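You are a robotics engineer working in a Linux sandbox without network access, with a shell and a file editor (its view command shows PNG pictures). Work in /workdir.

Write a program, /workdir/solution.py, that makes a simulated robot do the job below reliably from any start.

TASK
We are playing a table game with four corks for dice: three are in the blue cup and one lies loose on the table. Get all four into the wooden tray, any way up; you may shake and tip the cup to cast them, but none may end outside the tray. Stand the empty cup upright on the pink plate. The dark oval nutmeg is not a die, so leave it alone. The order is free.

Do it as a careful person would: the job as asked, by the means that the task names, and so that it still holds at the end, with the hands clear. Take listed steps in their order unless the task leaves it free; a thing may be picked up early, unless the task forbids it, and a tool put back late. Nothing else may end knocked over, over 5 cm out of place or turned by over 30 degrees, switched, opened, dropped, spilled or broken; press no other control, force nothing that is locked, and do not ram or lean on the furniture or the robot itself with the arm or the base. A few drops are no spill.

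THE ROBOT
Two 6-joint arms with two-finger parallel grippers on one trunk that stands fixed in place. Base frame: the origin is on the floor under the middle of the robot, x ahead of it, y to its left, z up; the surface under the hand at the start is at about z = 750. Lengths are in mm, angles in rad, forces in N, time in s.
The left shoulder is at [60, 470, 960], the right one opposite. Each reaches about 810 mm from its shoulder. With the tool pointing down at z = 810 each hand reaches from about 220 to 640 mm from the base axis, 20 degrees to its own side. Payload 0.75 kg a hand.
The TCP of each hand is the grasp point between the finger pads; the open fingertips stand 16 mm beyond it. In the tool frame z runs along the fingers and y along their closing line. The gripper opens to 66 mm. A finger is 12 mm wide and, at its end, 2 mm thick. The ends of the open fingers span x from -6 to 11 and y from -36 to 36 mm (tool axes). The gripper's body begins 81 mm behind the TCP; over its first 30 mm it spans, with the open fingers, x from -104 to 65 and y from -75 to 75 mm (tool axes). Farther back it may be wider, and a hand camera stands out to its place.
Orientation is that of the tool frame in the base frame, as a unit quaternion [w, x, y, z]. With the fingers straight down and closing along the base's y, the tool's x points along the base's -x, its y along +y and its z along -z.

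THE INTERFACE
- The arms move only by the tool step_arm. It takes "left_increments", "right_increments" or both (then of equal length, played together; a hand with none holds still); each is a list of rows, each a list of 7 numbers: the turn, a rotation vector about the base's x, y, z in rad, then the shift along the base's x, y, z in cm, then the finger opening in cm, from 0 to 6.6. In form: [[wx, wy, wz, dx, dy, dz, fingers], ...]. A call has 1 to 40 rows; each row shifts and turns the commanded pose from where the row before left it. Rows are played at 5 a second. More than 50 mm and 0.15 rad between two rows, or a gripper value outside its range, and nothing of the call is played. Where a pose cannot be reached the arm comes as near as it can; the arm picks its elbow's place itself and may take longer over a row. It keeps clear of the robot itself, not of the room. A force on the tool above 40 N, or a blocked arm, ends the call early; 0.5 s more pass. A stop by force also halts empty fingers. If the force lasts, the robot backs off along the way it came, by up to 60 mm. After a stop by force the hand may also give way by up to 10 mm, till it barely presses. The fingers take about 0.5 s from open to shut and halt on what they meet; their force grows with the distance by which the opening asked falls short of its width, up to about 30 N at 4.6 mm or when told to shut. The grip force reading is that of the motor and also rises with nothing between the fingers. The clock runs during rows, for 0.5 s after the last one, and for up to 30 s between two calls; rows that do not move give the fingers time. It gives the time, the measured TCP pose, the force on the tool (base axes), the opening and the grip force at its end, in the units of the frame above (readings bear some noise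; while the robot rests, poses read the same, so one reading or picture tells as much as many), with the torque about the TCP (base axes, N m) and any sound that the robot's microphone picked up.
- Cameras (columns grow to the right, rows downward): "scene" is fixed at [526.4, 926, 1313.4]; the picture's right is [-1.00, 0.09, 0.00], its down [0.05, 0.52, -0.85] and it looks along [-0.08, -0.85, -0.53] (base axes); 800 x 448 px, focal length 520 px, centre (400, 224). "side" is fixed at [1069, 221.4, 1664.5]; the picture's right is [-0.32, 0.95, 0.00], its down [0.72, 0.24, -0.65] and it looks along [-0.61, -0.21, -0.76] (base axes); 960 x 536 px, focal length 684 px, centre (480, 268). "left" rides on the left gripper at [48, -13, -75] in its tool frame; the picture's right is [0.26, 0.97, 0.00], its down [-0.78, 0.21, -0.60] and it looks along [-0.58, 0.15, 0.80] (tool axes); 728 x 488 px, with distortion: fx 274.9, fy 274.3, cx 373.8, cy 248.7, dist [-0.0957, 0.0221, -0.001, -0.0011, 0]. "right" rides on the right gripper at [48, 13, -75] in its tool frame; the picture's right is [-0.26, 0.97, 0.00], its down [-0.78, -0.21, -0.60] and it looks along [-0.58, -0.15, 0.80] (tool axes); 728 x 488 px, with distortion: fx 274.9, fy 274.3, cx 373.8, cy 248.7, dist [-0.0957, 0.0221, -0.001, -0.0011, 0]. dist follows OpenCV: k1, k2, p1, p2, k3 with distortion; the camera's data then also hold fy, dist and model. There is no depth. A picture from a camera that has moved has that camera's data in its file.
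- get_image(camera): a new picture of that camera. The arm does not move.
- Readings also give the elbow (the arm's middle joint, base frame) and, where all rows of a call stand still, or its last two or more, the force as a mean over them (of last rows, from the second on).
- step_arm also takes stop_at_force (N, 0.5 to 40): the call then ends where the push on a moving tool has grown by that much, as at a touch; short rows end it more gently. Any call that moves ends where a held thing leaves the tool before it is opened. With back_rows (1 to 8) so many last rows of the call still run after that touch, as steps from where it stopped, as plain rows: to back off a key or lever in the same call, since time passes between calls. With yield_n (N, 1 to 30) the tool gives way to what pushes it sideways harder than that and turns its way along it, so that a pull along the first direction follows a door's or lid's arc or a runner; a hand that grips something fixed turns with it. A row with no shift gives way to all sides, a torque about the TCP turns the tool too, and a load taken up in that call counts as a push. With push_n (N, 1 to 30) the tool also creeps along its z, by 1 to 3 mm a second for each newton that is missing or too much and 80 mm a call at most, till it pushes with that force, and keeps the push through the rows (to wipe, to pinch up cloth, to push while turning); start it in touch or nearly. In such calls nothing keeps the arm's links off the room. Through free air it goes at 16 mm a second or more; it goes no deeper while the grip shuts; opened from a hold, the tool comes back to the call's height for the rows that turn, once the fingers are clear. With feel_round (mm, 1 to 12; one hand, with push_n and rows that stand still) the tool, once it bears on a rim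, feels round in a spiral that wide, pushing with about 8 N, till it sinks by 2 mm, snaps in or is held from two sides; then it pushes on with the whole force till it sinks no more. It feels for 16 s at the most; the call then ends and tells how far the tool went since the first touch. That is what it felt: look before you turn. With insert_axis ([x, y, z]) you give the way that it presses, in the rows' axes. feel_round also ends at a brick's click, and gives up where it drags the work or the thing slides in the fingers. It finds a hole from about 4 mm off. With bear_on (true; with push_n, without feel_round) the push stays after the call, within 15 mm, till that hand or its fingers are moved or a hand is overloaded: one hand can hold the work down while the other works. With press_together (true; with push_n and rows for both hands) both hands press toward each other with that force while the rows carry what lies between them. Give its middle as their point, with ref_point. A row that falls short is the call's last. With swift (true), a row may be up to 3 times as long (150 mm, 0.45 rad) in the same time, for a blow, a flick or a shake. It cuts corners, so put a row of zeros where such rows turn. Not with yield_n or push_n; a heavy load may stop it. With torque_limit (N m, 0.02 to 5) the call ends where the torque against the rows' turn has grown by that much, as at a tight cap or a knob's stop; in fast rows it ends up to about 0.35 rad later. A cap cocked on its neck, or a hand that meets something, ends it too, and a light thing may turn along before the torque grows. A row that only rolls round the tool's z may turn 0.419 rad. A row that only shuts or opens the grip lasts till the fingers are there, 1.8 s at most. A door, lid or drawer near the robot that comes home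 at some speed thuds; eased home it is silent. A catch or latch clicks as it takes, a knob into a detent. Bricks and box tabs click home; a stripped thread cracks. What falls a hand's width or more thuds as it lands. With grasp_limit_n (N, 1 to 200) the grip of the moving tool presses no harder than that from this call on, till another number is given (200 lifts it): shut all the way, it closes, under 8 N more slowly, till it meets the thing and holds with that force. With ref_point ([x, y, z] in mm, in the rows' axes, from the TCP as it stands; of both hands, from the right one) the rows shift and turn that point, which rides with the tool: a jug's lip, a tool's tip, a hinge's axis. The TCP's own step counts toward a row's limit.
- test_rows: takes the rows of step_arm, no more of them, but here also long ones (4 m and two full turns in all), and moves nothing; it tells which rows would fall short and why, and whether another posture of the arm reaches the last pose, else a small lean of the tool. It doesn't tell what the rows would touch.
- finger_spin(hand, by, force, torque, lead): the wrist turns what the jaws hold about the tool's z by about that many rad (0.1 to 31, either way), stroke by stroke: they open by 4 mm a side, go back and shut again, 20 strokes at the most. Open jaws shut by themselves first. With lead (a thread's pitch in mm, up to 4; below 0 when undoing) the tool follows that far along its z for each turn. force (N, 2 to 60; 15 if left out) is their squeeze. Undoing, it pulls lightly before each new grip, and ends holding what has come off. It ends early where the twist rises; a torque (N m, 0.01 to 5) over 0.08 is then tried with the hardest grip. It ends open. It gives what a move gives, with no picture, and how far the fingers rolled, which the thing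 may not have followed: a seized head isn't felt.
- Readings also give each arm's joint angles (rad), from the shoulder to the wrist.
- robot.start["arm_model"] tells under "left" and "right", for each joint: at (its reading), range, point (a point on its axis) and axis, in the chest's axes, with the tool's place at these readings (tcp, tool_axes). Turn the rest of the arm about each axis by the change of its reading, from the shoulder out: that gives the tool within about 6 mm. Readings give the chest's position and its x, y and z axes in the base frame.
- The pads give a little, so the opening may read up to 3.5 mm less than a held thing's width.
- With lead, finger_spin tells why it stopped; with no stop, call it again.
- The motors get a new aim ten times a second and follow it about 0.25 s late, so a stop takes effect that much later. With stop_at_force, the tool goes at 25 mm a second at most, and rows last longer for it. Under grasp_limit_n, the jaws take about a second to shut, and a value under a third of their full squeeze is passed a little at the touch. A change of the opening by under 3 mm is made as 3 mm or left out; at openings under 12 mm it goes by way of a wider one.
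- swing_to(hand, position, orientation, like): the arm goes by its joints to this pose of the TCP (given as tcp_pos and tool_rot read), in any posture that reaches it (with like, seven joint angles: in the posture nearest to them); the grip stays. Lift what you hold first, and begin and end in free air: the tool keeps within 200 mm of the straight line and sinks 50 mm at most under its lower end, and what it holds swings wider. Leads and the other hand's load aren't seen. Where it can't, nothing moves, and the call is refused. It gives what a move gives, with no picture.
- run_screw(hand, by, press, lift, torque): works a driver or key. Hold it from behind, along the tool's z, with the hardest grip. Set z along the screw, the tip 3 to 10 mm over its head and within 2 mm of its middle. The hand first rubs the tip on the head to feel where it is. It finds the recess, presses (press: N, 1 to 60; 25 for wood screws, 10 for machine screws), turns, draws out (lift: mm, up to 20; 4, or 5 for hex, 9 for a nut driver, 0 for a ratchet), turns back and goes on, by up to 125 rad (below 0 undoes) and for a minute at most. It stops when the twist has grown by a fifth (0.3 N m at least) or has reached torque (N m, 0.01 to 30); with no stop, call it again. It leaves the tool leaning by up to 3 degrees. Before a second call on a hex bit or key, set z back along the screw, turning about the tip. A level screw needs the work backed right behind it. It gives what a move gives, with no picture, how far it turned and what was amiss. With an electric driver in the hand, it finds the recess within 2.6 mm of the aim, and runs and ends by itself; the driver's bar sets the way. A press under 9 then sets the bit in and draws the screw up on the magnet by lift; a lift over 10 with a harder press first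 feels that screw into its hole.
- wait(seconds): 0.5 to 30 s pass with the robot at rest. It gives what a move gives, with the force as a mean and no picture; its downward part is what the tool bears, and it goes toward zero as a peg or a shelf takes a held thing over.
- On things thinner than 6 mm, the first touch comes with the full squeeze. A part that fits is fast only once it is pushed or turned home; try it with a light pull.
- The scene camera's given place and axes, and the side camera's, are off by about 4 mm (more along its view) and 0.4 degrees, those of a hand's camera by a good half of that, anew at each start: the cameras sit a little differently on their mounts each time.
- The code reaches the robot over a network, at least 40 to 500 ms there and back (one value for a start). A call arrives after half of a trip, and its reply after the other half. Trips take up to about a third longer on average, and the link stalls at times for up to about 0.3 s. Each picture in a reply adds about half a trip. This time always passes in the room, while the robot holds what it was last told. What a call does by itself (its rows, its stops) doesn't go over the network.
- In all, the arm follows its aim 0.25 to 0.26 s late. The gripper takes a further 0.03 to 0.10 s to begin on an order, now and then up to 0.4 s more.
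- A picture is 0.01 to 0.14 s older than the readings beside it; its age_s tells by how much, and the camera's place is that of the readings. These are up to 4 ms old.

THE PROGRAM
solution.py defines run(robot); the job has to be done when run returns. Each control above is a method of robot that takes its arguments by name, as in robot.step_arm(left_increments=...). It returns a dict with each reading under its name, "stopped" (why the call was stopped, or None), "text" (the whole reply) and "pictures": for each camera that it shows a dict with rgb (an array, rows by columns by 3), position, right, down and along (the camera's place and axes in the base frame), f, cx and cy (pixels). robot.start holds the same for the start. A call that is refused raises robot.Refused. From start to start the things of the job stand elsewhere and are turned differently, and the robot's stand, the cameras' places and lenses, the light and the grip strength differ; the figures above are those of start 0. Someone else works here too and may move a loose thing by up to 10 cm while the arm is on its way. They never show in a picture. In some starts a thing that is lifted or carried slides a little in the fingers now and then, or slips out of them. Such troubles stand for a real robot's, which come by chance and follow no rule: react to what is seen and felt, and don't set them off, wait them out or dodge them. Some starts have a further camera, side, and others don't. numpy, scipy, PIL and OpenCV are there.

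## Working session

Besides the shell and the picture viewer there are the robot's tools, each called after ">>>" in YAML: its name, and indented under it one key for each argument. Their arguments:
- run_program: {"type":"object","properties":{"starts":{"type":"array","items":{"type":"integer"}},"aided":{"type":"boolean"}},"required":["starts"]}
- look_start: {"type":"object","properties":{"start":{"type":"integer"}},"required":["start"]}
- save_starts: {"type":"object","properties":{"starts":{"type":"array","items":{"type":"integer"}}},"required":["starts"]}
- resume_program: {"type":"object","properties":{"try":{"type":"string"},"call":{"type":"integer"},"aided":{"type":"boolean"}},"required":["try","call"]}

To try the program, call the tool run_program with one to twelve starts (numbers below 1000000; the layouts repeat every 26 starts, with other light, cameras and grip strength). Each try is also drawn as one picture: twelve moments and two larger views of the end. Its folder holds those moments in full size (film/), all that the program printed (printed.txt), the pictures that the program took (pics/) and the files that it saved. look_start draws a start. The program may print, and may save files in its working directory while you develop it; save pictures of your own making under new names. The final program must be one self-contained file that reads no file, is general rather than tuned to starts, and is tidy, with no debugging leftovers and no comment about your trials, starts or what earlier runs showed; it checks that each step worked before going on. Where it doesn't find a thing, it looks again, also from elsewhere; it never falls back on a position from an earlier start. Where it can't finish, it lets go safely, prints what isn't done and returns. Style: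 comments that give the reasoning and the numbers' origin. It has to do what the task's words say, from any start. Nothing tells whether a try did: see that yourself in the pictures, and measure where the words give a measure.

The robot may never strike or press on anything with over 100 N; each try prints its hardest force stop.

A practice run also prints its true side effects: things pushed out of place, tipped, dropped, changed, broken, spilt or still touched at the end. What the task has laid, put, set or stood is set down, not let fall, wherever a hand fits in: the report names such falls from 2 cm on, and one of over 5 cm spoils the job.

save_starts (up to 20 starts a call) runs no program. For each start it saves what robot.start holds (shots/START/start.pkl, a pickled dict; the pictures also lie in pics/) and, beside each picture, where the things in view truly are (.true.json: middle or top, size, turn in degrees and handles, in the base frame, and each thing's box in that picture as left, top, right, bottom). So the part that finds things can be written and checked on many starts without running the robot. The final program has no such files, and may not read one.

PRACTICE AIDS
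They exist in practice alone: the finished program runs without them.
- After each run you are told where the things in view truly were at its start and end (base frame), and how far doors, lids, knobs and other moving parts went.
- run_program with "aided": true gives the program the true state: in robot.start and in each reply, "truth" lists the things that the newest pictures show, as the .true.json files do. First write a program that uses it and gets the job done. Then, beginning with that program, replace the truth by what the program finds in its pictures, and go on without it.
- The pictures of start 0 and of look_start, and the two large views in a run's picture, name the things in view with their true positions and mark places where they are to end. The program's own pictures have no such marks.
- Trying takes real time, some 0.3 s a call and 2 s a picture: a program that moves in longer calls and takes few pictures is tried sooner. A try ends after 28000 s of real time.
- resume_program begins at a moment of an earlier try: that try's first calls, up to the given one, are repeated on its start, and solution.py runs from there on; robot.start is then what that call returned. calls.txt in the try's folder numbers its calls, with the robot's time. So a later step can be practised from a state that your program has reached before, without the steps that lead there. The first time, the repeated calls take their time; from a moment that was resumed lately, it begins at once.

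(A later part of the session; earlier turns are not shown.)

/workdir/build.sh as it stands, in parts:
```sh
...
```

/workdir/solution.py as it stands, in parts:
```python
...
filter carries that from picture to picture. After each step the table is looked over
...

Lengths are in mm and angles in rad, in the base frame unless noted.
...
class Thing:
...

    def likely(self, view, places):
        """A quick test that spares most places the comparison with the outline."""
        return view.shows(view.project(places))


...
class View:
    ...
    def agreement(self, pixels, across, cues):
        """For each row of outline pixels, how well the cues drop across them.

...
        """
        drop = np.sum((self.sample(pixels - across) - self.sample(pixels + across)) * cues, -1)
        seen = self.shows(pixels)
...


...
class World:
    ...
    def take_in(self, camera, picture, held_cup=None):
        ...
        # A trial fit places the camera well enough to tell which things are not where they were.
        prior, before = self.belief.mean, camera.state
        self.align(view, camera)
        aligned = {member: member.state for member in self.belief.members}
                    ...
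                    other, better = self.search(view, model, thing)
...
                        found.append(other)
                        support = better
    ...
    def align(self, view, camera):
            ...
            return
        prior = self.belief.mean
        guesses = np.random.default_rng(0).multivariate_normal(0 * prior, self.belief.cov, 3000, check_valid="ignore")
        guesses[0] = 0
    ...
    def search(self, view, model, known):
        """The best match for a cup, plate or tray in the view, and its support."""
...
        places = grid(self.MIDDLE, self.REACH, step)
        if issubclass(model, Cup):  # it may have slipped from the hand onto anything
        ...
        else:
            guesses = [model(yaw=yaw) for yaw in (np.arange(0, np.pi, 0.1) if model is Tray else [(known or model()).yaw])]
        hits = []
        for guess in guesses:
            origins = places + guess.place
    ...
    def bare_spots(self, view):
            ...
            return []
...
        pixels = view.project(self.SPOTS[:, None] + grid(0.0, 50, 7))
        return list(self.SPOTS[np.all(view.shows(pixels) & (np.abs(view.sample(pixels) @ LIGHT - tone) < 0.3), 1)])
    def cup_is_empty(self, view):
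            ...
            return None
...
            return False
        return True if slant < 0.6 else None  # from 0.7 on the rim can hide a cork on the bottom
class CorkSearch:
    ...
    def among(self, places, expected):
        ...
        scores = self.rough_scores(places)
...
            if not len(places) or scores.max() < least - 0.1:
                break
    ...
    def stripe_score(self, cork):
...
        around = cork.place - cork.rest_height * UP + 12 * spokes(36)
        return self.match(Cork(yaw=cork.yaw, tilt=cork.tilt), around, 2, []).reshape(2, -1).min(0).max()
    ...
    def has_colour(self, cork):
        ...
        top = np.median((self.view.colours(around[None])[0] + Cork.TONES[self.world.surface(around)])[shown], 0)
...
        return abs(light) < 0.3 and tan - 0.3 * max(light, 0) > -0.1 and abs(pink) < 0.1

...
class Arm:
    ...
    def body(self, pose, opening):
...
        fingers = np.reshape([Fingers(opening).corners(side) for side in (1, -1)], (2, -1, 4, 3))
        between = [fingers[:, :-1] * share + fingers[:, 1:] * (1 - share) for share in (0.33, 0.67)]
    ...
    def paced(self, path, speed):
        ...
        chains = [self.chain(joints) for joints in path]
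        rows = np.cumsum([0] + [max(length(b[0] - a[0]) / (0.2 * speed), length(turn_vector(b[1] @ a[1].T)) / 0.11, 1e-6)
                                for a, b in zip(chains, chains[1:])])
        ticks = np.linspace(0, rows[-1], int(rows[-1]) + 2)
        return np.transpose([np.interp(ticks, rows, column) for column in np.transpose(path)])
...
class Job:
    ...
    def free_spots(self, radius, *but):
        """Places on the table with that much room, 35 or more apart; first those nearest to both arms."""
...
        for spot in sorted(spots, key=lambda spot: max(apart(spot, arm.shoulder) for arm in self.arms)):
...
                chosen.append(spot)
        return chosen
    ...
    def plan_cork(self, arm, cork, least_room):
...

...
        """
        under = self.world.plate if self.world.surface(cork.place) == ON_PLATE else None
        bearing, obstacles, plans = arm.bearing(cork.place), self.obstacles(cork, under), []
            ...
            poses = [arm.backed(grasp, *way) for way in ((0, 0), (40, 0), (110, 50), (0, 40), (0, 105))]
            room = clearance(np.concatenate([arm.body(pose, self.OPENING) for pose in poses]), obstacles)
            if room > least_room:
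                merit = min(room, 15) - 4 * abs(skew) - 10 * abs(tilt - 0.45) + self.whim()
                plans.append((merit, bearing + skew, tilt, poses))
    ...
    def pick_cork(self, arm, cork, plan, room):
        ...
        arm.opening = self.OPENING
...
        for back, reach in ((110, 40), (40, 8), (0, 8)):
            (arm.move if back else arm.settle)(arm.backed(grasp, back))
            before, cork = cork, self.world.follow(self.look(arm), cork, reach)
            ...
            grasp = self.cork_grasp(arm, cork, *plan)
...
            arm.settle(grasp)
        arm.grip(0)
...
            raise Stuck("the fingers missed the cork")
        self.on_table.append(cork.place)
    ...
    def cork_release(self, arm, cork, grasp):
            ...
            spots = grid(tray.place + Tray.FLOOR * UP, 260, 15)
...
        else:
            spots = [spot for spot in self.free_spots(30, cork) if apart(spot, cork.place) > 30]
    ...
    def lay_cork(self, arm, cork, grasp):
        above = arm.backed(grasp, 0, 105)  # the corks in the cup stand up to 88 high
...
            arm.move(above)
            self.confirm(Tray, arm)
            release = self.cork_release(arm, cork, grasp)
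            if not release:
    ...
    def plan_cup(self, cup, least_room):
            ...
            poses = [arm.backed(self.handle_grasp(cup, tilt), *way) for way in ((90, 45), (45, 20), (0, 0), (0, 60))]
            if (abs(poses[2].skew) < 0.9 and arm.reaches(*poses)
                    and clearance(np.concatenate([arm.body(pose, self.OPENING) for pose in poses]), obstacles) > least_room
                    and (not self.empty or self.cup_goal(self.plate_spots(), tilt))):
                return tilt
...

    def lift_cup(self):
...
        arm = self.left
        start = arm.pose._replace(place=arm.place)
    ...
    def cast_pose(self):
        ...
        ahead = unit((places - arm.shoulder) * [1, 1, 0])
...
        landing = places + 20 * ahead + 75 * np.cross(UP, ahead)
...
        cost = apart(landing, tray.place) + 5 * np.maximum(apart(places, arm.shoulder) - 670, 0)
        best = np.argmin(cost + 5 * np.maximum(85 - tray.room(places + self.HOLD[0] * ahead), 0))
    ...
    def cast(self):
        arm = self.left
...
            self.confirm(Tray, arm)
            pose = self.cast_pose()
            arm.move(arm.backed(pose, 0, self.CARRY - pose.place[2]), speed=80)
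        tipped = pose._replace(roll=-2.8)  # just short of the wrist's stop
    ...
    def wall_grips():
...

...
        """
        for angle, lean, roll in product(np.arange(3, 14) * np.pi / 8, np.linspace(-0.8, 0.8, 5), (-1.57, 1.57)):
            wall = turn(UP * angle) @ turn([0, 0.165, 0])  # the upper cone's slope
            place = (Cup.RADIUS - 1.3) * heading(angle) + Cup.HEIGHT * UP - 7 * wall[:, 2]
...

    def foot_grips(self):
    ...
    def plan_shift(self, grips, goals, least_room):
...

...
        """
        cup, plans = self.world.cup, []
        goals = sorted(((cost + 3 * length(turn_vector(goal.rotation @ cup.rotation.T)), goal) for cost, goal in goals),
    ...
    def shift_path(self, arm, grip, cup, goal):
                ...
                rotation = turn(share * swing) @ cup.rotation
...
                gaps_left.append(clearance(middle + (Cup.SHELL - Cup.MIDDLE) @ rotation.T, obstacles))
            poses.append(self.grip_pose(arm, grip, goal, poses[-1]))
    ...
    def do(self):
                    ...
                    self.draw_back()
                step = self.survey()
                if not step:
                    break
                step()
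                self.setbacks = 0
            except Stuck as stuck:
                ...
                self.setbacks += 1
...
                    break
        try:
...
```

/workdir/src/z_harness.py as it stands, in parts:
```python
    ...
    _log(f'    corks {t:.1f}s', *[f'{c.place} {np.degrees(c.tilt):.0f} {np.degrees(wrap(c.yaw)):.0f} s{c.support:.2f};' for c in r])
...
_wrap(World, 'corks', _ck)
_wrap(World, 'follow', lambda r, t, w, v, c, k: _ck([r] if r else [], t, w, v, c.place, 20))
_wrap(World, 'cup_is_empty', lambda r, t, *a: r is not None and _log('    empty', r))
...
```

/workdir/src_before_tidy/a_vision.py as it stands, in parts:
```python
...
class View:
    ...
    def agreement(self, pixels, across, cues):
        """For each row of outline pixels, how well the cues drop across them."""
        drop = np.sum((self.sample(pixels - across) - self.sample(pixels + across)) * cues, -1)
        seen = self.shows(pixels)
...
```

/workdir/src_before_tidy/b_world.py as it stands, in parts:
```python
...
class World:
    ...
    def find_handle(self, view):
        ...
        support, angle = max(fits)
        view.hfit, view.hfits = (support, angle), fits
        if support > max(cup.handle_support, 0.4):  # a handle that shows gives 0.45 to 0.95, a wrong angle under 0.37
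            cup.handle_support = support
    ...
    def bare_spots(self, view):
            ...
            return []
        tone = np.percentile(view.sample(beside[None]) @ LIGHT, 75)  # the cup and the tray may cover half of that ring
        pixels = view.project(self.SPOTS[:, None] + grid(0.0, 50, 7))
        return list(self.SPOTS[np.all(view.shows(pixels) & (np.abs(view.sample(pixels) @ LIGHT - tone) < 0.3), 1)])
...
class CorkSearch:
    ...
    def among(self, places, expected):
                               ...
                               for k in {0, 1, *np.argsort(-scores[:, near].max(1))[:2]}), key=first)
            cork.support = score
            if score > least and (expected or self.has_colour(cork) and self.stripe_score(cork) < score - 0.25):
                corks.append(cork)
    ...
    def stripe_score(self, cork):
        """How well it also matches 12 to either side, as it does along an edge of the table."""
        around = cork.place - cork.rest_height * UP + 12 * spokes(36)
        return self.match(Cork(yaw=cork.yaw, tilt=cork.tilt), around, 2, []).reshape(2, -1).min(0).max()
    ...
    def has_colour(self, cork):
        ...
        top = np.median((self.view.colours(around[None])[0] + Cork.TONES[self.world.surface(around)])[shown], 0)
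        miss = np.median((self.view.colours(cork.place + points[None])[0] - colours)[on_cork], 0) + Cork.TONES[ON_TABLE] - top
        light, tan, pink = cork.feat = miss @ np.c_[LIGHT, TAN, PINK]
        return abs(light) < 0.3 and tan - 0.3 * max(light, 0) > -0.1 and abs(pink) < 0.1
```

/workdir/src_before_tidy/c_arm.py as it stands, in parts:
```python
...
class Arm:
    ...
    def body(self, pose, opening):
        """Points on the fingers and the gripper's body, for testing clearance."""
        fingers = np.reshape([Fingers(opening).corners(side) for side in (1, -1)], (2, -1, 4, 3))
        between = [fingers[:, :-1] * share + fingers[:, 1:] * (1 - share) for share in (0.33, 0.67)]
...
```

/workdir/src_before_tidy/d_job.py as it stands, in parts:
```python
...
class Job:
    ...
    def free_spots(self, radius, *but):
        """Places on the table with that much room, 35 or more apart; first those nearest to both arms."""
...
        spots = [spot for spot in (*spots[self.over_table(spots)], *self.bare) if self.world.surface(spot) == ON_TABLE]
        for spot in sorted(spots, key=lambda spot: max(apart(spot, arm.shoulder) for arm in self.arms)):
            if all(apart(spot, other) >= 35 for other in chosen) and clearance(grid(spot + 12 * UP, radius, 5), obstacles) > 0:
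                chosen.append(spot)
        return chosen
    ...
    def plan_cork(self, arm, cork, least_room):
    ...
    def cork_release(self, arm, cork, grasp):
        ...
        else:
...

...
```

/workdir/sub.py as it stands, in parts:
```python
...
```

```bash
cd /workdir && cp -r src src_before_tidy && cat > /tmp/e.py <<'EOF'
from sub import *
# ---- leftovers
sub(B,"        view.hfit, view.hfits = (support, angle), fits\n","")
sub(B,"            cork.support = score\n","")
sub(B,"light, tan, pink = cork.feat = miss @","light, tan, pink = miss @")
sub(Z,"_wrap(World, 'corks', _ck)\n","_wrap(CorkSearch, 'fit', lambda r, t, *a: setattr(r[1], 'support', r[0]))\n_wrap(World, 'corks', _ck)\n")
# ---- vision
sub(A,'''again, and what is seen decides the next step.
''','''again, and what is seen decides the next step. So a cup that has slipped and fallen over is
stood up by its wall, and spilt corks are fetched, by way of the right hand if need be.
''')
sub(A,'''    def likely(self, view, places):
        inner, outer = (view.colours(places[:, None] + spokes(8) * r + self.HEIGHT * UP) @ PINK''','''    def likely(self, view, places):
        """Pinker on a ring about 25 inside the rim than on one as far outside."""
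        inner, outer = (view.colours(places[:, None] + spokes(8) * r + self.HEIGHT * UP) @ PINK''')
sub(A,'''    def likely(self, view, places):
        inner, outer = (view.colours(places[:, None] + spokes(8) * r + self.HEIGHT * UP) @ BLUE''','''    def likely(self, view, places):
        """Blue on a ring between the corks and the rim, and not so on one beyond the handle."""
        inner, outer = (view.colours(places[:, None] + spokes(8) * r + self.HEIGHT * UP) @ BLUE''')
sub(A,'''    def likely(self, view, places):
        inner, outer = (view.colours(places[:, None] + 36 * UP''','''    def likely(self, view, places):
        """However it lies, it is a blue blob of radius 35 to 55 with its middle about 36 high."""
        inner, outer = (view.colours(places[:, None] + 36 * UP''')
sub(A,'''        """For each row of outline pixels, how well the cues drop across them."""
''','''        """For each row of outline pixels, how well the cues drop across them.

        Drops are capped so that a few strong edges can't outweigh many weak ones, and an
        outline of which under 0.6 shows loses in proportion.
        """
''')
# ---- world
sub(B,'''                    if better > max(self.FOUND, support + 0.15):
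''','''                    if better > max(self.FOUND, support + 0.15):  # a fresh fit in the same place gains less
''')
sub(B,'''        step = {Plate: 10, Tray: 18}.get(model, 7)
''','''        step = {Plate: 10, Tray: 18}.get(model, 7)  # the larger the thing, the farther off the fit may begin
''')
sub(B,'''        if np.mean(view.colours(inside[None]) @ BLUE < -0.15) > 0.015:
''','''        if np.mean(view.colours(inside[None]) @ BLUE < -0.15) > 0.015:  # a quarter of a cork's narrow end
''')
sub(B,'''        tone = np.percentile(view.sample(beside[None]) @ LIGHT, 75)  # the cup and the tray may cover half of that ring
''','''        tone = np.percentile(view.sample(beside[None]) @ LIGHT, 75)  # cup and tray may cover half of that ring
''')
sub(B,'''        miss = np.median((self.view.colours(cork.place + points[None])[0] - colours)[on_cork], 0) + Cork.TONES[ON_TABLE] - top
        light, tan, pink = miss @ np.c_[LIGHT, TAN, PINK]
''','''        unshaded = self.view.colours(cork.place + points[None])[0] - colours + Cork.TONES[ON_TABLE]
        light, tan, pink = (np.median(unshaded[on_cork], 0) - top) @ np.c_[LIGHT, TAN, PINK]
''')
sub(B,'''        for _ in range(24):
''','''        for _ in range(24):  # enough for four corks and twenty false leads
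''')
sub(B,'''        """How well it also matches 12 to either side, as it does along an edge of the table."""
''','''        """How well it also matches half a width to either side: a cork hardly does, a table's edge fully."""
''')
# ---- arm
sub(C,'''        """Points on the fingers and the gripper's body, for testing clearance."""
''','''        """Points on the fingers and on the gripper's body, within its given spans, for testing clearance."""
''')
# ---- job
sub(D,'''        """The yaw and tilt of the roomiest grasp within reach, or None."""
''','''        """The yaw and tilt of the best grasp within reach, or None.

        Room counts up to 15, which is thrice the error of aim. Beyond that a wrist with no skew
        and a tilt of 0.45 is preferred, since the cork is set down so and then keeps its posture.
        """
''')
sub(D,'''        for back, reach in ((110, 40), (40, 8), (0, 8)):
''','''        # The first picture may shift the cork by the survey's error; later ones only refine its place.
        for back, reach in ((110, 40), (40, 8), (0, 8)):
''')
sub(D,'''        if length(grasp.place - arm.place) > 3.5:
''','''        if length(grasp.place - arm.place) > 3.5:  # the pads reach 6 to either side
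''')
sub(D,'''        if not 12 < arm.gap < 32:
''','''        if not 12 < arm.gap < 32:  # a cork is 17 to 22 wide and 28 long, and the pads give by 3.5
''')
sub(D,'''            spots = sorted(spots[tray.room(spots) > 60], key=lambda spot: apart(spot, cork.place) + apart(spot, arm.shoulder))
''','''            spots = spots[tray.room(spots) > 60]  # room for the fingers, which widen toward the hand
            spots = sorted(spots, key=lambda spot: apart(spot, cork.place) + apart(spot, arm.shoulder))
''')
sub(D,'''        # The corks come to rest about 20 ahead of the TCP and 30 to 130 to its left.
        landing = places + 20 * ahead + 75 * np.cross(UP, ahead)
''','''        # The roll swings the mouth to the left, so the corks land about 20 ahead of the TCP and 75 to that side.
        landing = places + 20 * ahead + 75 * np.cross(UP, ahead)
        # That aim gives way to keeping the elbow bent (within 670) and the cup a width from the walls.
''')
sub(D,'''        for _ in range(2):
            self.confirm(Tray, arm)
            pose = self.cast_pose()
''','''        for _ in range(2):  # once more from above the tray, which may have been moved meanwhile
            self.confirm(Tray, arm)
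            pose = self.cast_pose()
''')
sub(D,'''        for _ in range(2):
            arm.move(above)
''','''        for _ in range(2):  # once more from above the spot, as the tray may have been moved meanwhile
            arm.move(above)
''')
sub(D,'''    def lift_cup(self):
''','''    def lift_cup(self):
        """Bring the cup upright to the carrying height; from the ground, look first how it hangs."""
''')
sub(D,'''        """Pinches 7 under the rim, well away from the handle, to stand the cup up."""
''','''        """Pinches 7 under the rim, well away from the handle, to stand the cup up; each with a cost.

        The handle ends 68 from the cup's middle, so at 95 it clears the plate and at 145 the tray.
        """
''')
sub(D,'''            yield 8 * abs(lean), Grip(place, wall @ turn([np.pi + lean, 0, 0]) @ turn(UP * roll), 5.0, 28.0, (95, 145))
''','''            rotation = wall @ turn([np.pi + lean, 0, 0]) @ turn(UP * roll)
            yield 8 * abs(lean), Grip(place, rotation, 5.0, 28.0, (95, 145))
''')
sub(D,'''        """Grips and goals come with costs. Gives the cheapest arm and grip that work, and the goals; or None."""
''','''        """The cheapest arm and grip that work, and the goals in their order; or None.

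        Grips and goals come with costs, counted in mm of room that the hand would give for them.
        """
''')
sub(D,'''                poses.append(arm.pose_for(middle + rotation @ (grip.place - Cup.MIDDLE), rotation @ grip.rotation, poses[-1]))
''','''                tcp = middle + rotation @ (grip.place - Cup.MIDDLE)
                poses.append(arm.pose_for(tcp, rotation @ grip.rotation, poses[-1]))
''')
sub(D,'''        spots, obstacles, chosen = World.SPOTS, self.obstacles(*but), []
        spots = [spot for spot in (*spots[self.over_table(spots)], *self.bare) if self.world.surface(spot) == ON_TABLE]
        for spot in sorted(spots, key=lambda spot: max(apart(spot, arm.shoulder) for arm in self.arms)):
            if all(apart(spot, other) >= 35 for other in chosen) and clearance(grid(spot + 12 * UP, radius, 5), obstacles) > 0:
''','''        obstacles, chosen = self.obstacles(*but), []
        spots = [*World.SPOTS[self.over_table(World.SPOTS)], *self.bare]
        for spot in sorted(spots, key=lambda spot: max(apart(spot, arm.shoulder) for arm in self.arms)):
            if (all(apart(spot, other) >= 35 for other in chosen) and self.world.surface(spot) == ON_TABLE
                    and clearance(grid(spot + 12 * UP, radius, 5), obstacles) > 0):
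''')
sub(D,'''                if self.setbacks > 6:
''','''                if self.setbacks > 6:  # three different steps have each failed twice
''')
EOF
PYTHONPATH=. python3 /tmp/e.py && ./build.sh final && awk 'length>120{print FILENAME": "FNR": "length}' solution.py; python3 -m pyflakes solution.py 2>&1 | head; grep -n -i "trial\|start[s ]\|run[s ]\|debug\|truth\|open(" solution.py | cut -c1-150; wc solution.py
```

```text
solution.py: 744: 123
solution.py: 1138: 121
solution.py: 1514: 123
python3.13: No module named pyflakes
329:            runs = []
331:                runs = [(far, top, -UP, LIGHT), (far, [(-half, 0), (half, 0)], out, -LIGHT)]
333:                runs = [(inner, top, -UP, LIGHT), (far, top, out + UP, TAN - 0.5 * LIGHT),
335:            for depth, corners, outward, cue in runs:
558:        start = sum(len(m.state) for m in self.members[:self.members.index(member)])
559:        return slice(start, start + len(member.state))
587:        if head_start is not None:
683:        # A trial fit places the camera well enough to tell which things are not where they were.
702:        head_start = np.concatenate([aligned.get(m, m.state) - m.state for m in self.belief.members])
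1161:        for start in range(0, len(commands), 40):
1162:            batch = commands[start:start + 40]
1577:        start = arm.pose._replace(place=arm.place)
 1792 11269 91045 solution.py
```

```bash
cd /workdir && cat > /tmp/e.py <<'EOF'
from sub import *
sub(B,'''        else:
            guesses = [model(yaw=yaw) for yaw in (np.arange(0, np.pi, 0.1) if model is Tray else [(known or model()).yaw])]
''','''        elif model is Tray:
            guesses = [Tray(yaw=yaw) for yaw in np.arange(0, np.pi, 0.1)]
        else:
            guesses = [model(yaw=known.yaw if known else 0.0)]
''')
sub(B,"# A trial fit places","# A first fit places")
sub(C,'''        rows = np.cumsum([0] + [max(length(b[0] - a[0]) / (0.2 * speed), length(turn_vector(b[1] @ a[1].T)) / 0.11, 1e-6)
                                for a, b in zip(chains, chains[1:])])
''','''        legs = [max(length(b[0] - a[0]) / (0.2 * speed), length(turn_vector(b[1] @ a[1].T)) / 0.11, 1e-6)
                for a, b in zip(chains, chains[1:])]
        rows = np.cumsum([0, *legs])
''')
sub(D,'''            if (abs(poses[2].skew) < 0.9 and arm.reaches(*poses)
                    and clearance(np.concatenate([arm.body(pose, self.OPENING) for pose in poses]), obstacles) > least_room
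''','''            room = clearance(np.concatenate([arm.body(pose, self.OPENING) for pose in poses]), obstacles)
            if (abs(poses[2].skew) < 0.9 and room > least_room and arm.reaches(*poses)
''')
sub(D,'''                step = self.survey()
                if not step:
''','''                step = self.survey()
                if not step and self.undone():  # something may have been moved between the views
                    step = self.survey()
                if not step:
''')
EOF
PYTHONPATH=. python3 /tmp/e.py && ./build.sh final && awk 'length>120{print FILENAME": "FNR": "length}' solution.py; python3 - <<'EOF'
import ast,re
s=open('/workdir/solution.py').read(); t=ast.parse(s)
names=set()
for n in ast.walk(t):
    if isinstance(n,(ast.FunctionDef,ast.ClassDef)): names.add(n.name)
    elif isinstance(n,ast.Name) and isinstance(n.ctx,ast.Store): names.add(n.id)
    elif isinstance(n,ast.Attribute) and isinstance(n.ctx,ast.Store): names.add(n.attr)
    elif isinstance(n,ast.alias): names.add(n.asname or n.name)
print('used once:',[n for n in names if len(re.findall(r'\b'+n+r'\b',s))<2])
for f in ast.walk(t):
    if isinstance(f,ast.FunctionDef):
        st={n.id for n in ast.walk(f) if isinstance(n,ast.Name) and isinstance(n.ctx,ast.Store)}|{a.arg for a in f.args.args}
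        ld={n.id for n in ast.walk(f) if isinstance(n,ast.Name) and isinstance(n.ctx,ast.Load)}
        u=st-ld-{'_','self'}
        if u: print(f.name,u)
print(re.findall(r'\n\n\n\n+.{30}',s)); print([m for m in re.findall(r'[^\n]*\n\n# -----.*',s) if m[0]!='\n'])
EOF
tail -45 solution.py
```

```text
used once: ['run']
edges {'eye'}
edges {'eye'}
take_in {'before'}
['\n\n\n\n# ----------------------------']
['        return abs(light) < 0.3 and tan - 0.3 * max(light, 0) > -0.1 and abs(pink) < 0.1\n\n# ---------------------------------------------------------------- the arms']
            if arm.holding and grip.heights:
                arm.move(path[1], path[0], speed=40)
            raise
        arm.grip(grip.width + 8, grip.opening)
        self.world.learn(goal)
        arm.move(arm.backed(path[-1], 60))
        arm.retreat(self.CARRY)

    # -- the whole

    def draw_back(self):
        """Open the working hand and raise it clear of everything."""
        arm, self.upright_tilt = self.active, None
        if arm and arm.place[2] < self.CARRY + 20:
            if arm.opening < 20:
                arm.grip(min(arm.gap + 20, 66))
            arm.retreat(self.CARRY)

    def do(self):
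        for _ in range(self.ATTEMPTS):
            try:
                if self.setbacks:
                    self.draw_back()
                step = self.survey()
                if not step and self.undone():  # something may have been moved between the views
                    step = self.survey()
                if not step:
                    break
                step()
                self.setbacks = 0
            except Stuck as stuck:
                print(f"Trying again: {stuck}")
                self.setbacks += 1
                if self.setbacks > 6:  # three different steps have each failed twice
                    break
        try:
            self.draw_back()
            self.use(None)
        except Stuck as stuck:
            print(f"The hands could not be parked: {stuck}")
        print("Not done: " + "; ".join(self.undone()) if self.undone() else "Done.")


def run(robot):
    Job(robot).do()
```

```bash
cd /workdir && cat > /tmp/e.py <<'EOF'
from sub import *
sub(B,"        prior, before = self.belief.mean, camera.state\n","        prior = self.belief.mean\n")
for f in (A,B,C,D):
    s=open(f).read().strip('\n')+'\n'
    open(f,'w').write(s if f==D else s+'\n\n')
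EOF
PYTHONPATH=. python3 /tmp/e.py && ./build.sh final && python3 -c "import solution" && grep -c "harness\|pickle" solution.py; md5sum solution.py
```

```text
0
537b257b28c347a97109568dc566035f  solution.py
```

>>> run_program:
  starts: [52,53,54,55,56,57,58,59,60,61,62,63]

```text
start 52: the program ran to its end; ended at 120 s after 84 calls; force stops 0; side effects: none; picture: runs/026_start52/film.png
truly, at the start (base frame, mm): cork middle [332.0, -24.0, 764.0], turned -30.0 degrees; serving tray top [673.0, 198.0, 759.0], turned 46.0 degrees; cork middle [403.0, 35.0, 824.0], turned 45.0 degrees; cork middle [403.0, 35.0, 796.0], turned 45.0 degrees; cork middle [403.0, 35.0, 768.0], turned 45.0 degrees; teacup middle [394.0, 45.0, 783.0], turned 135.0 degrees; side plate middle [459.0, -138.0, 758.0], turned -32.0 degrees; nutmeg middle [391.0, -317.0, 758.0], turned 45.0 degrees; wooden tray middle [673.0, 198.0, 781.0], turned 46.0 degrees
truly, at the end (base frame, mm): 
Done.

start 53: the program ran to its end; ended at 122 s after 86 calls; force stops 0; side effects: none; picture: runs/026_start53/film.png
truly, at the start (base frame, mm): cork middle [345.0, -37.0, 764.0], turned -175.0 degrees; serving tray top [709.0, 175.0, 759.0], turned -128.0 degrees; cork middle [438.0, 0.0, 824.0], turned 45.0 degrees; cork middle [438.0, 0.0, 796.0], turned 45.0 degrees; cork middle [438.0, 0.0, 768.0], turned 45.0 degrees; teacup middle [429.0, 9.0, 783.0], turned 135.0 degrees; side plate middle [494.0, -161.0, 758.0], turned -47.0 degrees; nutmeg middle [427.0, -352.0, 758.0], turned 45.0 degrees; wooden tray middle [709.0, 175.0, 781.0], turned -128.0 degrees
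truly, at the end (base frame, mm): cork middle [558.0, 115.0, 773.0], turned 176.0 degrees; serving tray top [709.0, 175.0, 759.0], turned -128.0 degrees; cork middle [706.0, 182.0, 769.0], turned 38.0 degrees; cork middle [697.0, 145.0, 773.0], turned 120.0 degrees; cork middle [653.0, 122.0, 769.0], turned 108.0 degrees; teacup middle [486.0, -149.0, 790.0], turned 124.0 degrees; side plate middle [494.0, -161.0, 758.0], turned -47.0 degrees; nutmeg middle [427.0, -352.0, 758.0], turned 45.0 degrees
Done.

start 54: the program ran to its end; ended at 129 s after 84 calls; force stops 0; side effects: none; picture: runs/026_start54/film.png
truly, at the start (base frame, mm): cork middle [334.0, -4.0, 764.0], turned -31.0 degrees; serving tray top [733.0, 235.0, 759.0], turned -137.0 degrees; cork middle [474.0, 35.0, 824.0], turned 45.0 degrees; cork middle [474.0, 35.0, 796.0], turned 45.0 degrees; cork middle [474.0, 35.0, 768.0], turned 45.0 degrees; teacup middle [464.0, 45.0, 783.0], turned 135.0 degrees; side plate middle [578.0, -98.0, 758.0], turned -137.0 degrees; nutmeg middle [462.0, -317.0, 758.0], turned 45.0 degrees
truly, at the end (base frame, mm): cork middle [583.0, 206.0, 773.0], turned 2.0 degrees; serving tray top [733.0, 235.0, 759.0], turned -137.0 degrees; cork middle [723.0, 248.0, 769.0], turned 23.0 degrees; cork middle [743.0, 224.0, 773.0], turned 145.0 degrees; cork middle [680.0, 236.0, 769.0], turned -78.0 degrees; teacup middle [574.0, -86.0, 790.0], turned 138.0 degrees; side plate middle [578.0, -98.0, 758.0], turned -137.0 degrees; nutmeg middle [462.0, -317.0, 758.0], turned 45.0 degrees
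Done.

start 55: the program ran to its end; ended at 126 s after 84 calls; force stops 0; side effects: none; picture: runs/026_start55/film.png
truly, at the start (base frame, mm): cork middle [303.0, -76.0, 764.0], turned -56.0 degrees; serving tray top [730.0, 250.0, 759.0], turned 57.0 degrees; cork middle [474.0, 35.0, 824.0], turned 45.0 degrees; cork middle [474.0, 35.0, 796.0], turned 45.0 degrees; cork middle [474.0, 35.0, 768.0], turned 45.0 degrees; teacup middle [464.0, 45.0, 783.0], turned 135.0 degrees; side plate middle [467.0, -166.0, 758.0], turned 41.0 degrees; nutmeg middle [462.0, -317.0, 758.0], turned 45.0 degrees
truly, at the end (base frame, mm): cork middle [590.0, 163.0, 773.0], turned -20.0 degrees; serving tray top [730.0, 250.0, 759.0], turned 57.0 degrees; cork middle [761.0, 269.0, 769.0], turned 132.0 degrees; cork middle [739.0, 242.0, 769.0], turned 143.0 degrees; cork middle [710.0, 228.0, 773.0], turned 175.0 degrees; teacup middle [461.0, -153.0, 790.0], turned 123.0 degrees; side plate middle [467.0, -166.0, 758.0], turned 41.0 degrees; nutmeg middle [462.0, -317.0, 758.0], turned 45.0 degrees
Done.

start 56: the program ran to its end; ended at 118 s after 86 calls; force stops 0; side effects: none; picture: runs/026_start56/film.png
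truly, at the start (base frame, mm): cork middle [329.0, -79.0, 764.0], turned 157.0 degrees; serving tray top [682.0, 130.0, 759.0], turned -140.0 degrees; cork middle [403.0, -35.0, 824.0], turned 45.0 degrees; cork middle [403.0, -35.0, 796.0], turned 45.0 degrees; cork middle [403.0, -35.0, 768.0], turned 45.0 degrees; teacup middle [394.0, -26.0, 783.0], turned 135.0 degrees; side plate middle [478.0, -178.0, 758.0], turned 147.0 degrees; nutmeg middle [391.0, -388.0, 758.0], turned 45.0 degrees
truly, at the end (base frame, mm): cork middle [534.0, 85.0, 773.0], turned 130.0 degrees; serving tray top [682.0, 130.0, 759.0], turned -140.0 degrees; cork middle [690.0, 142.0, 769.0], turned -12.0 degrees; cork middle [708.0, 99.0, 769.0], turned -52.0 degrees; cork middle [661.0, 119.0, 773.0], turned 166.0 degrees; teacup middle [473.0, -164.0, 790.0], turned 124.0 degrees; side plate middle [478.0, -178.0, 758.0], turned 147.0 degrees; nutmeg middle [391.0, -388.0, 758.0], turned 45.0 degrees
Done.

start 57: the program ran to its end; ended at 143 s after 94 calls; force stops 0; side effects: none; picture: runs/026_start57/film.png
truly, at the start (base frame, mm): cork middle [300.0, -85.0, 764.0], turned -150.0 degrees; serving tray top [701.0, 289.0, 759.0], turned -139.0 degrees; cork middle [403.0, 35.0, 824.0], turned 45.0 degrees; cork middle [403.0, 35.0, 796.0], turned 45.0 degrees; cork middle [403.0, 35.0, 768.0], turned 45.0 degrees; teacup middle [394.0, 45.0, 783.0], turned 135.0 degrees; side plate middle [455.0, -148.0, 758.0], turned -45.0 degrees; nutmeg middle [391.0, -317.0, 758.0], turned 45.0 degrees
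truly, at the end (base frame, mm): cork middle [546.0, 262.0, 773.0], turned -107.0 degrees; serving tray top [701.0, 289.0, 759.0], turned -139.0 degrees; cork middle [703.0, 303.0, 769.0], turned 11.0 degrees; cork middle [700.0, 277.0, 773.0], turned 121.0 degrees; cork middle [696.0, 252.0, 769.0], turned 167.0 degrees; teacup middle [451.0, -140.0, 790.0], turned 122.0 degrees; side plate middle [455.0, -148.0, 758.0], turned -45.0 degrees; nutmeg middle [391.0, -317.0, 758.0], turned 45.0 degrees
Done.

start 58: the program ran to its end; ended at 132 s after 86 calls; force stops 0; side effects: none; picture: runs/026_start58/film.png
truly, at the start (base frame, mm): cork middle [312.0, -115.0, 764.0], turned 158.0 degrees; serving tray top [739.0, 248.0, 759.0], turned -130.0 degrees; cork middle [474.0, 35.0, 824.0], turned 45.0 degrees; cork middle [474.0, 35.0, 796.0], turned 45.0 degrees; cork middle [474.0, 35.0, 768.0], turned 45.0 degrees; teacup middle [464.0, 45.0, 783.0], turned 135.0 degrees; side plate middle [537.0, -85.0, 758.0], turned 45.0 degrees; nutmeg middle [462.0, -317.0, 758.0], turned 45.0 degrees
truly, at the end (base frame, mm): cork middle [589.0, 190.0, 773.0], turned -163.0 degrees; serving tray top [739.0, 248.0, 759.0], turned -130.0 degrees; cork middle [723.0, 254.0, 769.0], turned 37.0 degrees; cork middle [727.0, 226.0, 773.0], turned 96.0 degrees; cork middle [700.0, 210.0, 769.0], turned -32.0 degrees; teacup middle [530.0, -73.0, 790.0], turned 131.0 degrees; side plate middle [537.0, -85.0, 758.0], turned 45.0 degrees; nutmeg middle [462.0, -317.0, 758.0], turned 45.0 degrees
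Done.

start 59: the program ran to its end; ended at 124 s after 84 calls; force stops 0; side effects: none; picture: runs/026_start59/film.png
truly, at the start (base frame, mm): cork middle [247.0, -73.0, 764.0], turned 100.0 degrees; serving tray top [692.0, 184.0, 759.0], turned 59.0 degrees; cork middle [403.0, -35.0, 824.0], turned 45.0 degrees; cork middle [403.0, -35.0, 796.0], turned 45.0 degrees; cork middle [403.0, -35.0, 768.0], turned 45.0 degrees; teacup middle [394.0, -26.0, 783.0], turned 135.0 degrees; side plate middle [459.0, -186.0, 758.0], turned 129.0 degrees; nutmeg middle [391.0, -388.0, 758.0], turned 45.0 degrees
truly, at the end (base frame, mm): cork middle [542.0, 94.0, 773.0], turned 168.0 degrees; serving tray top [692.0, 184.0, 759.0], turned 59.0 degrees; cork middle [701.0, 197.0, 769.0], turned 53.0 degrees; cork middle [642.0, 248.0, 769.0], turned -64.0 degrees; cork middle [791.0, 203.0, 769.0], turned 176.0 degrees; teacup middle [452.0, -173.0, 790.0], turned 122.0 degrees; side plate middle [459.0, -186.0, 758.0], turned 129.0 degrees; nutmeg middle [391.0, -388.0, 758.0], turned 45.0 degrees
Done.

start 60: the program ran to its end; ended at 125 s after 85 calls; force stops 0; side effects: none; picture: runs/026_start60/film.png
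truly, at the start (base frame, mm): cork middle [288.0, -33.0, 764.0], turned 36.0 degrees; serving tray top [698.0, 193.0, 759.0], turned -147.0 degrees; cork middle [438.0, 0.0, 824.0], turned 45.0 degrees; cork middle [438.0, 0.0, 796.0], turned 45.0 degrees; cork middle [438.0, 0.0, 768.0], turned 45.0 degrees; teacup middle [429.0, 9.0, 783.0], turned 135.0 degrees; side plate middle [509.0, -175.0, 758.0], turned -44.0 degrees; nutmeg middle [427.0, -352.0, 758.0], turned 45.0 degrees
truly, at the end (base frame, mm): cork middle [548.0, 179.0, 773.0], turned 70.0 degrees; serving tray top [698.0, 193.0, 759.0], turned -147.0 degrees; cork middle [705.0, 204.0, 769.0], turned 5.0 degrees; cork middle [696.0, 180.0, 773.0], turned 129.0 degrees; cork middle [654.0, 158.0, 769.0], turned -14.0 degrees; teacup middle [503.0, -162.0, 790.0], turned 126.0 degrees; side plate middle [509.0, -175.0, 758.0], turned -44.0 degrees; nutmeg middle [427.0, -352.0, 758.0], turned 45.0 degrees
Done.

start 61: the program ran to its end; ended at 122 s after 84 calls; force stops 0; side effects: none; picture: runs/026_start61/film.png
truly, at the start (base frame, mm): cork middle [288.0, -9.0, 764.0], turned -35.0 degrees; serving tray top [658.0, 205.0, 759.0], turned 45.0 degrees; cork middle [403.0, 35.0, 824.0], turned 45.0 degrees; cork middle [403.0, 35.0, 796.0], turned 45.0 degrees; cork middle [403.0, 35.0, 768.0], turned 45.0 degrees; teacup middle [394.0, 45.0, 783.0], turned 135.0 degrees; side plate middle [444.0, -132.0, 758.0], turned -139.0 degrees; wooden tray middle [658.0, 205.0, 781.0], turned 45.0 degrees; nutmeg middle [391.0, -317.0, 758.0], turned 45.0 degrees
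truly, at the end (base frame, mm): cork middle [507.0, 161.0, 773.0], turned -6.0 degrees; serving tray top [658.0, 205.0, 759.0], turned 45.0 degrees; cork middle [667.0, 207.0, 769.0], turned 3.0 degrees; cork middle [663.0, 166.0, 773.0], turned 125.0 degrees; cork middle [621.0, 184.0, 769.0], turned -40.0 degrees; teacup middle [437.0, -121.0, 790.0], turned 122.0 degrees; side plate middle [444.0, -132.0, 758.0], turned -139.0 degrees; nutmeg middle [391.0, -317.0, 758.0], turned 45.0 degrees
Done.

start 62: the program ran to its end; ended at 121 s after 84 calls; force stops 0; side effects: none; picture: runs/026_start62/film.png
truly, at the start (base frame, mm): cork middle [307.0, -107.0, 764.0], turned 46.0 degrees; serving tray top [644.0, 257.0, 759.0], turned 44.0 degrees; cork middle [403.0, 35.0, 824.0], turned 45.0 degrees; cork middle [403.0, 35.0, 796.0], turned 45.0 degrees; cork middle [403.0, 35.0, 768.0], turned 45.0 degrees; teacup middle [394.0, 45.0, 783.0], turned 135.0 degrees; side plate middle [508.0, -117.0, 758.0], turned -137.0 degrees; nutmeg middle [391.0, -317.0, 758.0], turned 45.0 degrees
truly, at the end (base frame, mm): cork middle [495.0, 214.0, 773.0], turned 83.0 degrees; serving tray top [644.0, 257.0, 759.0], turned 44.0 degrees; cork middle [647.0, 259.0, 769.0], turned 14.0 degrees; cork middle [635.0, 235.0, 773.0], turned 135.0 degrees; cork middle [626.0, 211.0, 769.0], turned 166.0 degrees; teacup middle [499.0, -105.0, 790.0], turned 127.0 degrees; side plate middle [508.0, -117.0, 758.0], turned -137.0 degrees; nutmeg middle [391.0, -317.0, 758.0], turned 45.0 degrees
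Done.

start 63: the program ran to its end; ended at 390 s after 244 calls; force stops 0; side effects: none; picture: runs/026_start63/film.png
truly, at the start (base frame, mm): cork middle [319.0, -15.0, 764.0], turned 125.0 degrees; serving tray top [728.0, 205.0, 759.0], turned 45.0 degrees; cork middle [474.0, 35.0, 824.0], turned 45.0 degrees; cork middle [474.0, 35.0, 796.0], turned 45.0 degrees; cork middle [474.0, 35.0, 768.0], turned 45.0 degrees; teacup middle [464.0, 45.0, 783.0], turned 135.0 degrees; side plate middle [515.0, -142.0, 758.0], turned 54.0 degrees; nutmeg middle [462.0, -317.0, 758.0], turned 45.0 degrees
truly, at the end (base frame, mm): cork middle [578.0, 161.0, 773.0], turned 156.0 degrees; serving tray top [728.0, 205.0, 759.0], turned 45.0 degrees; cork middle [559.0, -33.0, 760.0], turned 19.0 degrees; cork middle [713.0, 220.0, 769.0], turned 131.0 degrees; cork middle [668.0, 218.0, 769.0], turned -158.0 degrees; teacup middle [514.0, -131.0, 790.0], turned 133.0 degrees; side plate middle [515.0, -142.0, 758.0], turned 54.0 degrees; nutmeg middle [462.0, -317.0, 758.0], turned 45.0 degrees
Trying again: stopped in row 6 (left hand): the held thing left the tool; the commanded pose is now the measured one
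Not done: only 3 of the 4 corks are seen in the tray; a cork lies outside the tray
```

```bash
cd /workdir && cp solution.py solution_026.py && python3 - <<'EOF'
import cv2,numpy as np
ims=[cv2.imread(f'runs/{r}/film.png')[620:980,:640] for r in ('026_start52','019_start45','019_start47','019_start51')]
cv2.imwrite('v/m.jpg',np.vstack([np.hstack(ims[:2]),np.hstack(ims[2:])]))
EOF
sed -n 40,56p runs/026_start63/calls.txt | tr '\n' ';'
```

```text
40 58.0 s swing_to;41 59.2 s step_arm;42 59.3 s get_image;43 60.9 s step_arm;44 60.9 s get_image;45 63.5 s step_arm;46 64.5 s step_arm;47 64.6 s get_image;48 65.9 s step_arm;49 67.1 s step_arm;50 68.7 s step_arm;51 68.7 s get_image;52 71.2 s step_arm;53 72.4 s step_arm;54 75.4 s step_arm;55 75.4 s get_image;56 76.1 s get_image;
```

View /workdir/v/m.jpg

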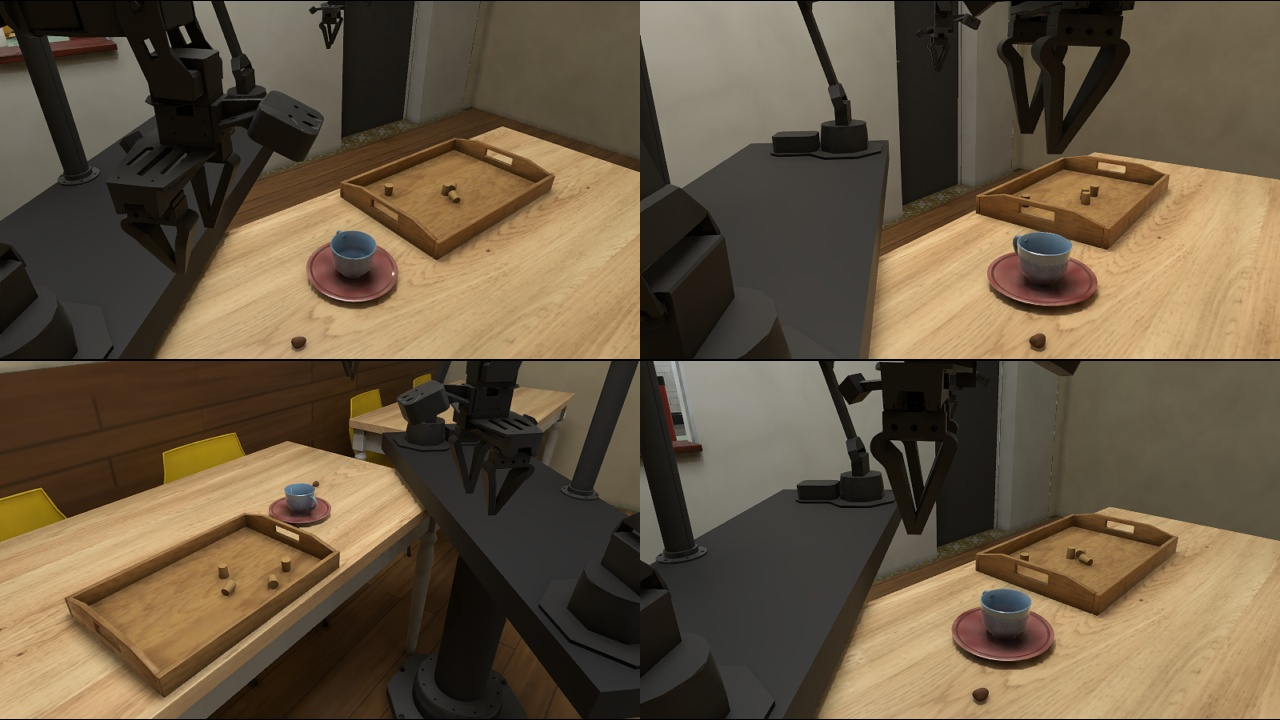

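View /workdir/runs/026_start63/film.png

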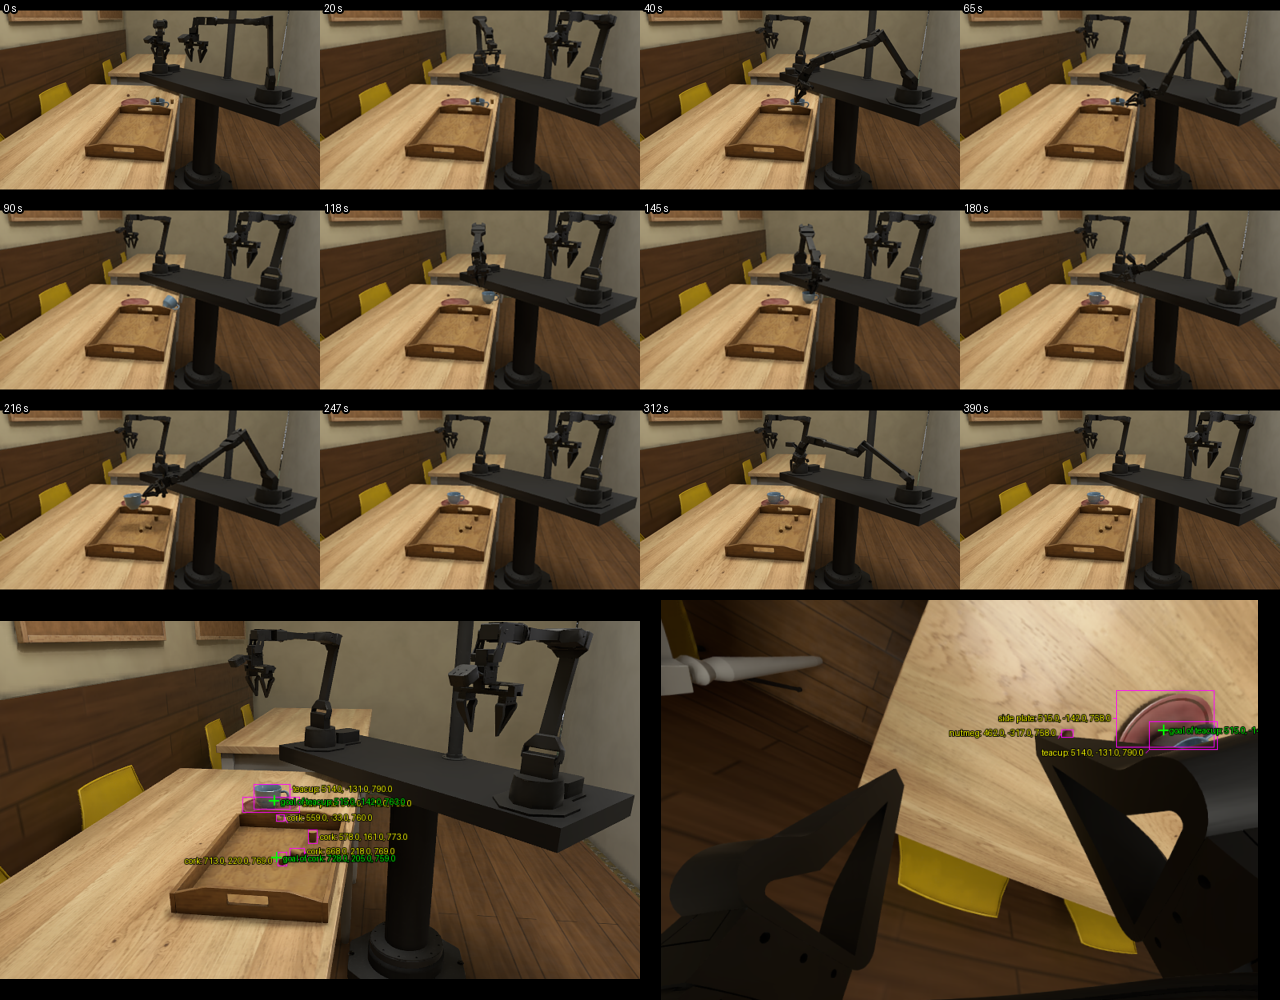

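```bash
cd /workdir && ./build.sh dev && cat > t31.py <<'EOF'
from core import *
import pickle
np.set_printoptions(precision=2,suppress=True,linewidth=170)
st=pickle.load(open('runs/020_start40/rec.pkl','rb'))[0]
class R: start=st
j=Job(R); w=j.world
w.learn(Tray((728,205,750),np.radians(45))); w.learn(Plate((515,-142,750)))
for arm in j.arms:
    print(arm.name)
    for yaw in range(0,180,15):
        c=Cork((559,-33,759.85),np.radians(yaw),Cork.LYING); j.corks=[c]
        print(yaw,[None if p is None else np.round(p,2).tolist() for p in (j.plan_cork(arm,c,4.),j.plan_cork(arm,c,-1.))],end='; ')
    print()
    b=arm.bearing(c.place)
    for tilt in (0.15,0.3,0.45,0.6,0.75,0.9):
        row=[]
        for skew in np.linspace(-1.6,1.6,9):
            g=j.cork_grasp(arm,c,b+skew,tilt)
            poses=[arm.backed(g,*way) for way in ((0,0),(40,0),(110,50),(0,40),(0,105))]
            room=clearance(np.concatenate([arm.body(p,44) for p in poses]),j.obstacles(c))
            row.append('%4d%s'%(room,''.join('.' if q is None else 'w' if q[4]<=.2 else '+' for q in map(arm.solve,poses))))
        print(tilt,*row)
EOF
OMP_NUM_THREADS=1 python3 t31.py
```

```text
left
0 [None, None]; 15 [None, None]; 30 [None, None]; 45 [None, None]; 60 [None, None]; 75 [None, None]; 90 [None, None]; 105 [None, None]; 120 [None, None]; 135 [None, None]; 150 [None, None]; 165 [None, None]; 
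0.15   12.....    8.....    0.....   -2.....    1.....    1.....    0.....    4.....   10.....
0.3   13.....    4.....   -4.....   -2.....    1.....    2.....   -1.....    4.....    8.....
0.45    4.....   -2.....   -4.....   -4..+..   -2..+..    2..+..    0.....    4.....    6.....
0.6   -3.....   -4.....   -2.....   -4.++..   -4.++.+    2.++..    0.....    3.....    5.....
0.75   -4.....   -4.....   -4..+..   -4.++++   -4+++++    1.++++    1..+..    1.....    3.....
0.9   -4.....   -4.....   -4..+..   -4.++++   -4wwww+    0.++++   -1..+..   -1.....    2.....
right
0 [None, [0.0, 0.75]]; 15 [None, [0.26, 0.6]]; 30 [[0.52, 0.45], [0.52, 0.45]]; 45 [[0.79, 0.45], [0.79, 0.45]]; 60 [[1.05, 0.45], [1.05, 0.45]]; 75 [[1.31, 0.6], [1.31, 0.6]]; 90 [None, [0.0, 0.75]]; 105 [None, [0.26, 0.6]]; 120 [[0.52, 0.45], [0.52, 0.45]]; 135 [[0.79, 0.45], [0.79, 0.45]]; 150 [[1.05, 0.45], [1.05, 0.45]]; 165 [[1.31, 0.6], [1.31, 0.6]]; 
0.15    0.....    1.....   -1.....    3.....    8.....   18.....    7.....    3.....    0.....
0.3   -1.....    3.....   -1.....    2..+..    7..+..   16..+..    9.....    5.....    0.....
0.45   -3.....    4.....    0..+..    2.++++    5+++++   14.++++    7..+..    5.....    0.....
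0.6   -3.....    3.....    0.++.+    2+++++    3+++++   11+++++    6.++.+    3.....    0.....
0.75   -3.....    2.....    1.++++    1+++++    1+w+++    7+++++    4.++++    1.....   -2.....
0.9   -3.....    2.....   -1.++++   -1+++++    0wwwww    3+++++    3.++++   -1.....   -2.....
```

>>> resume_program:
  try: "026_start63"
  call: 54
  aided: true

```text
start 63: the program ran to its end; ended at 384 s after 189 calls; force stops 0; side effects: none; picture: runs/027_start63/film.png
truly, at the start (base frame, mm): cork middle [319.0, -15.0, 764.0], turned 125.0 degrees; serving tray top [728.0, 205.0, 759.0], turned 45.0 degrees; cork middle [474.0, 35.0, 824.0], turned 45.0 degrees; cork middle [474.0, 35.0, 796.0], turned 45.0 degrees; cork middle [474.0, 35.0, 768.0], turned 45.0 degrees; teacup middle [464.0, 45.0, 783.0], turned 135.0 degrees; side plate middle [515.0, -142.0, 758.0], turned 54.0 degrees; nutmeg middle [462.0, -317.0, 758.0], turned 45.0 degrees
truly, at the end (base frame, mm): cork middle [578.0, 161.0, 773.0], turned 156.0 degrees; serving tray top [728.0, 205.0, 759.0], turned 45.0 degrees; cork middle [559.0, -33.0, 760.0], turned 19.0 degrees; cork middle [712.0, 225.0, 769.0], turned 169.0 degrees; cork middle [631.0, 191.0, 769.0], turned 59.0 degrees; teacup middle [506.0, -129.0, 790.0], turned 126.0 degrees; side plate middle [515.0, -142.0, 758.0], turned 54.0 degrees; nutmeg middle [462.0, -317.0, 758.0], turned 45.0 degrees
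Not done: only 3 of the 4 corks are seen in the tray; a cork lies outside the tray
```

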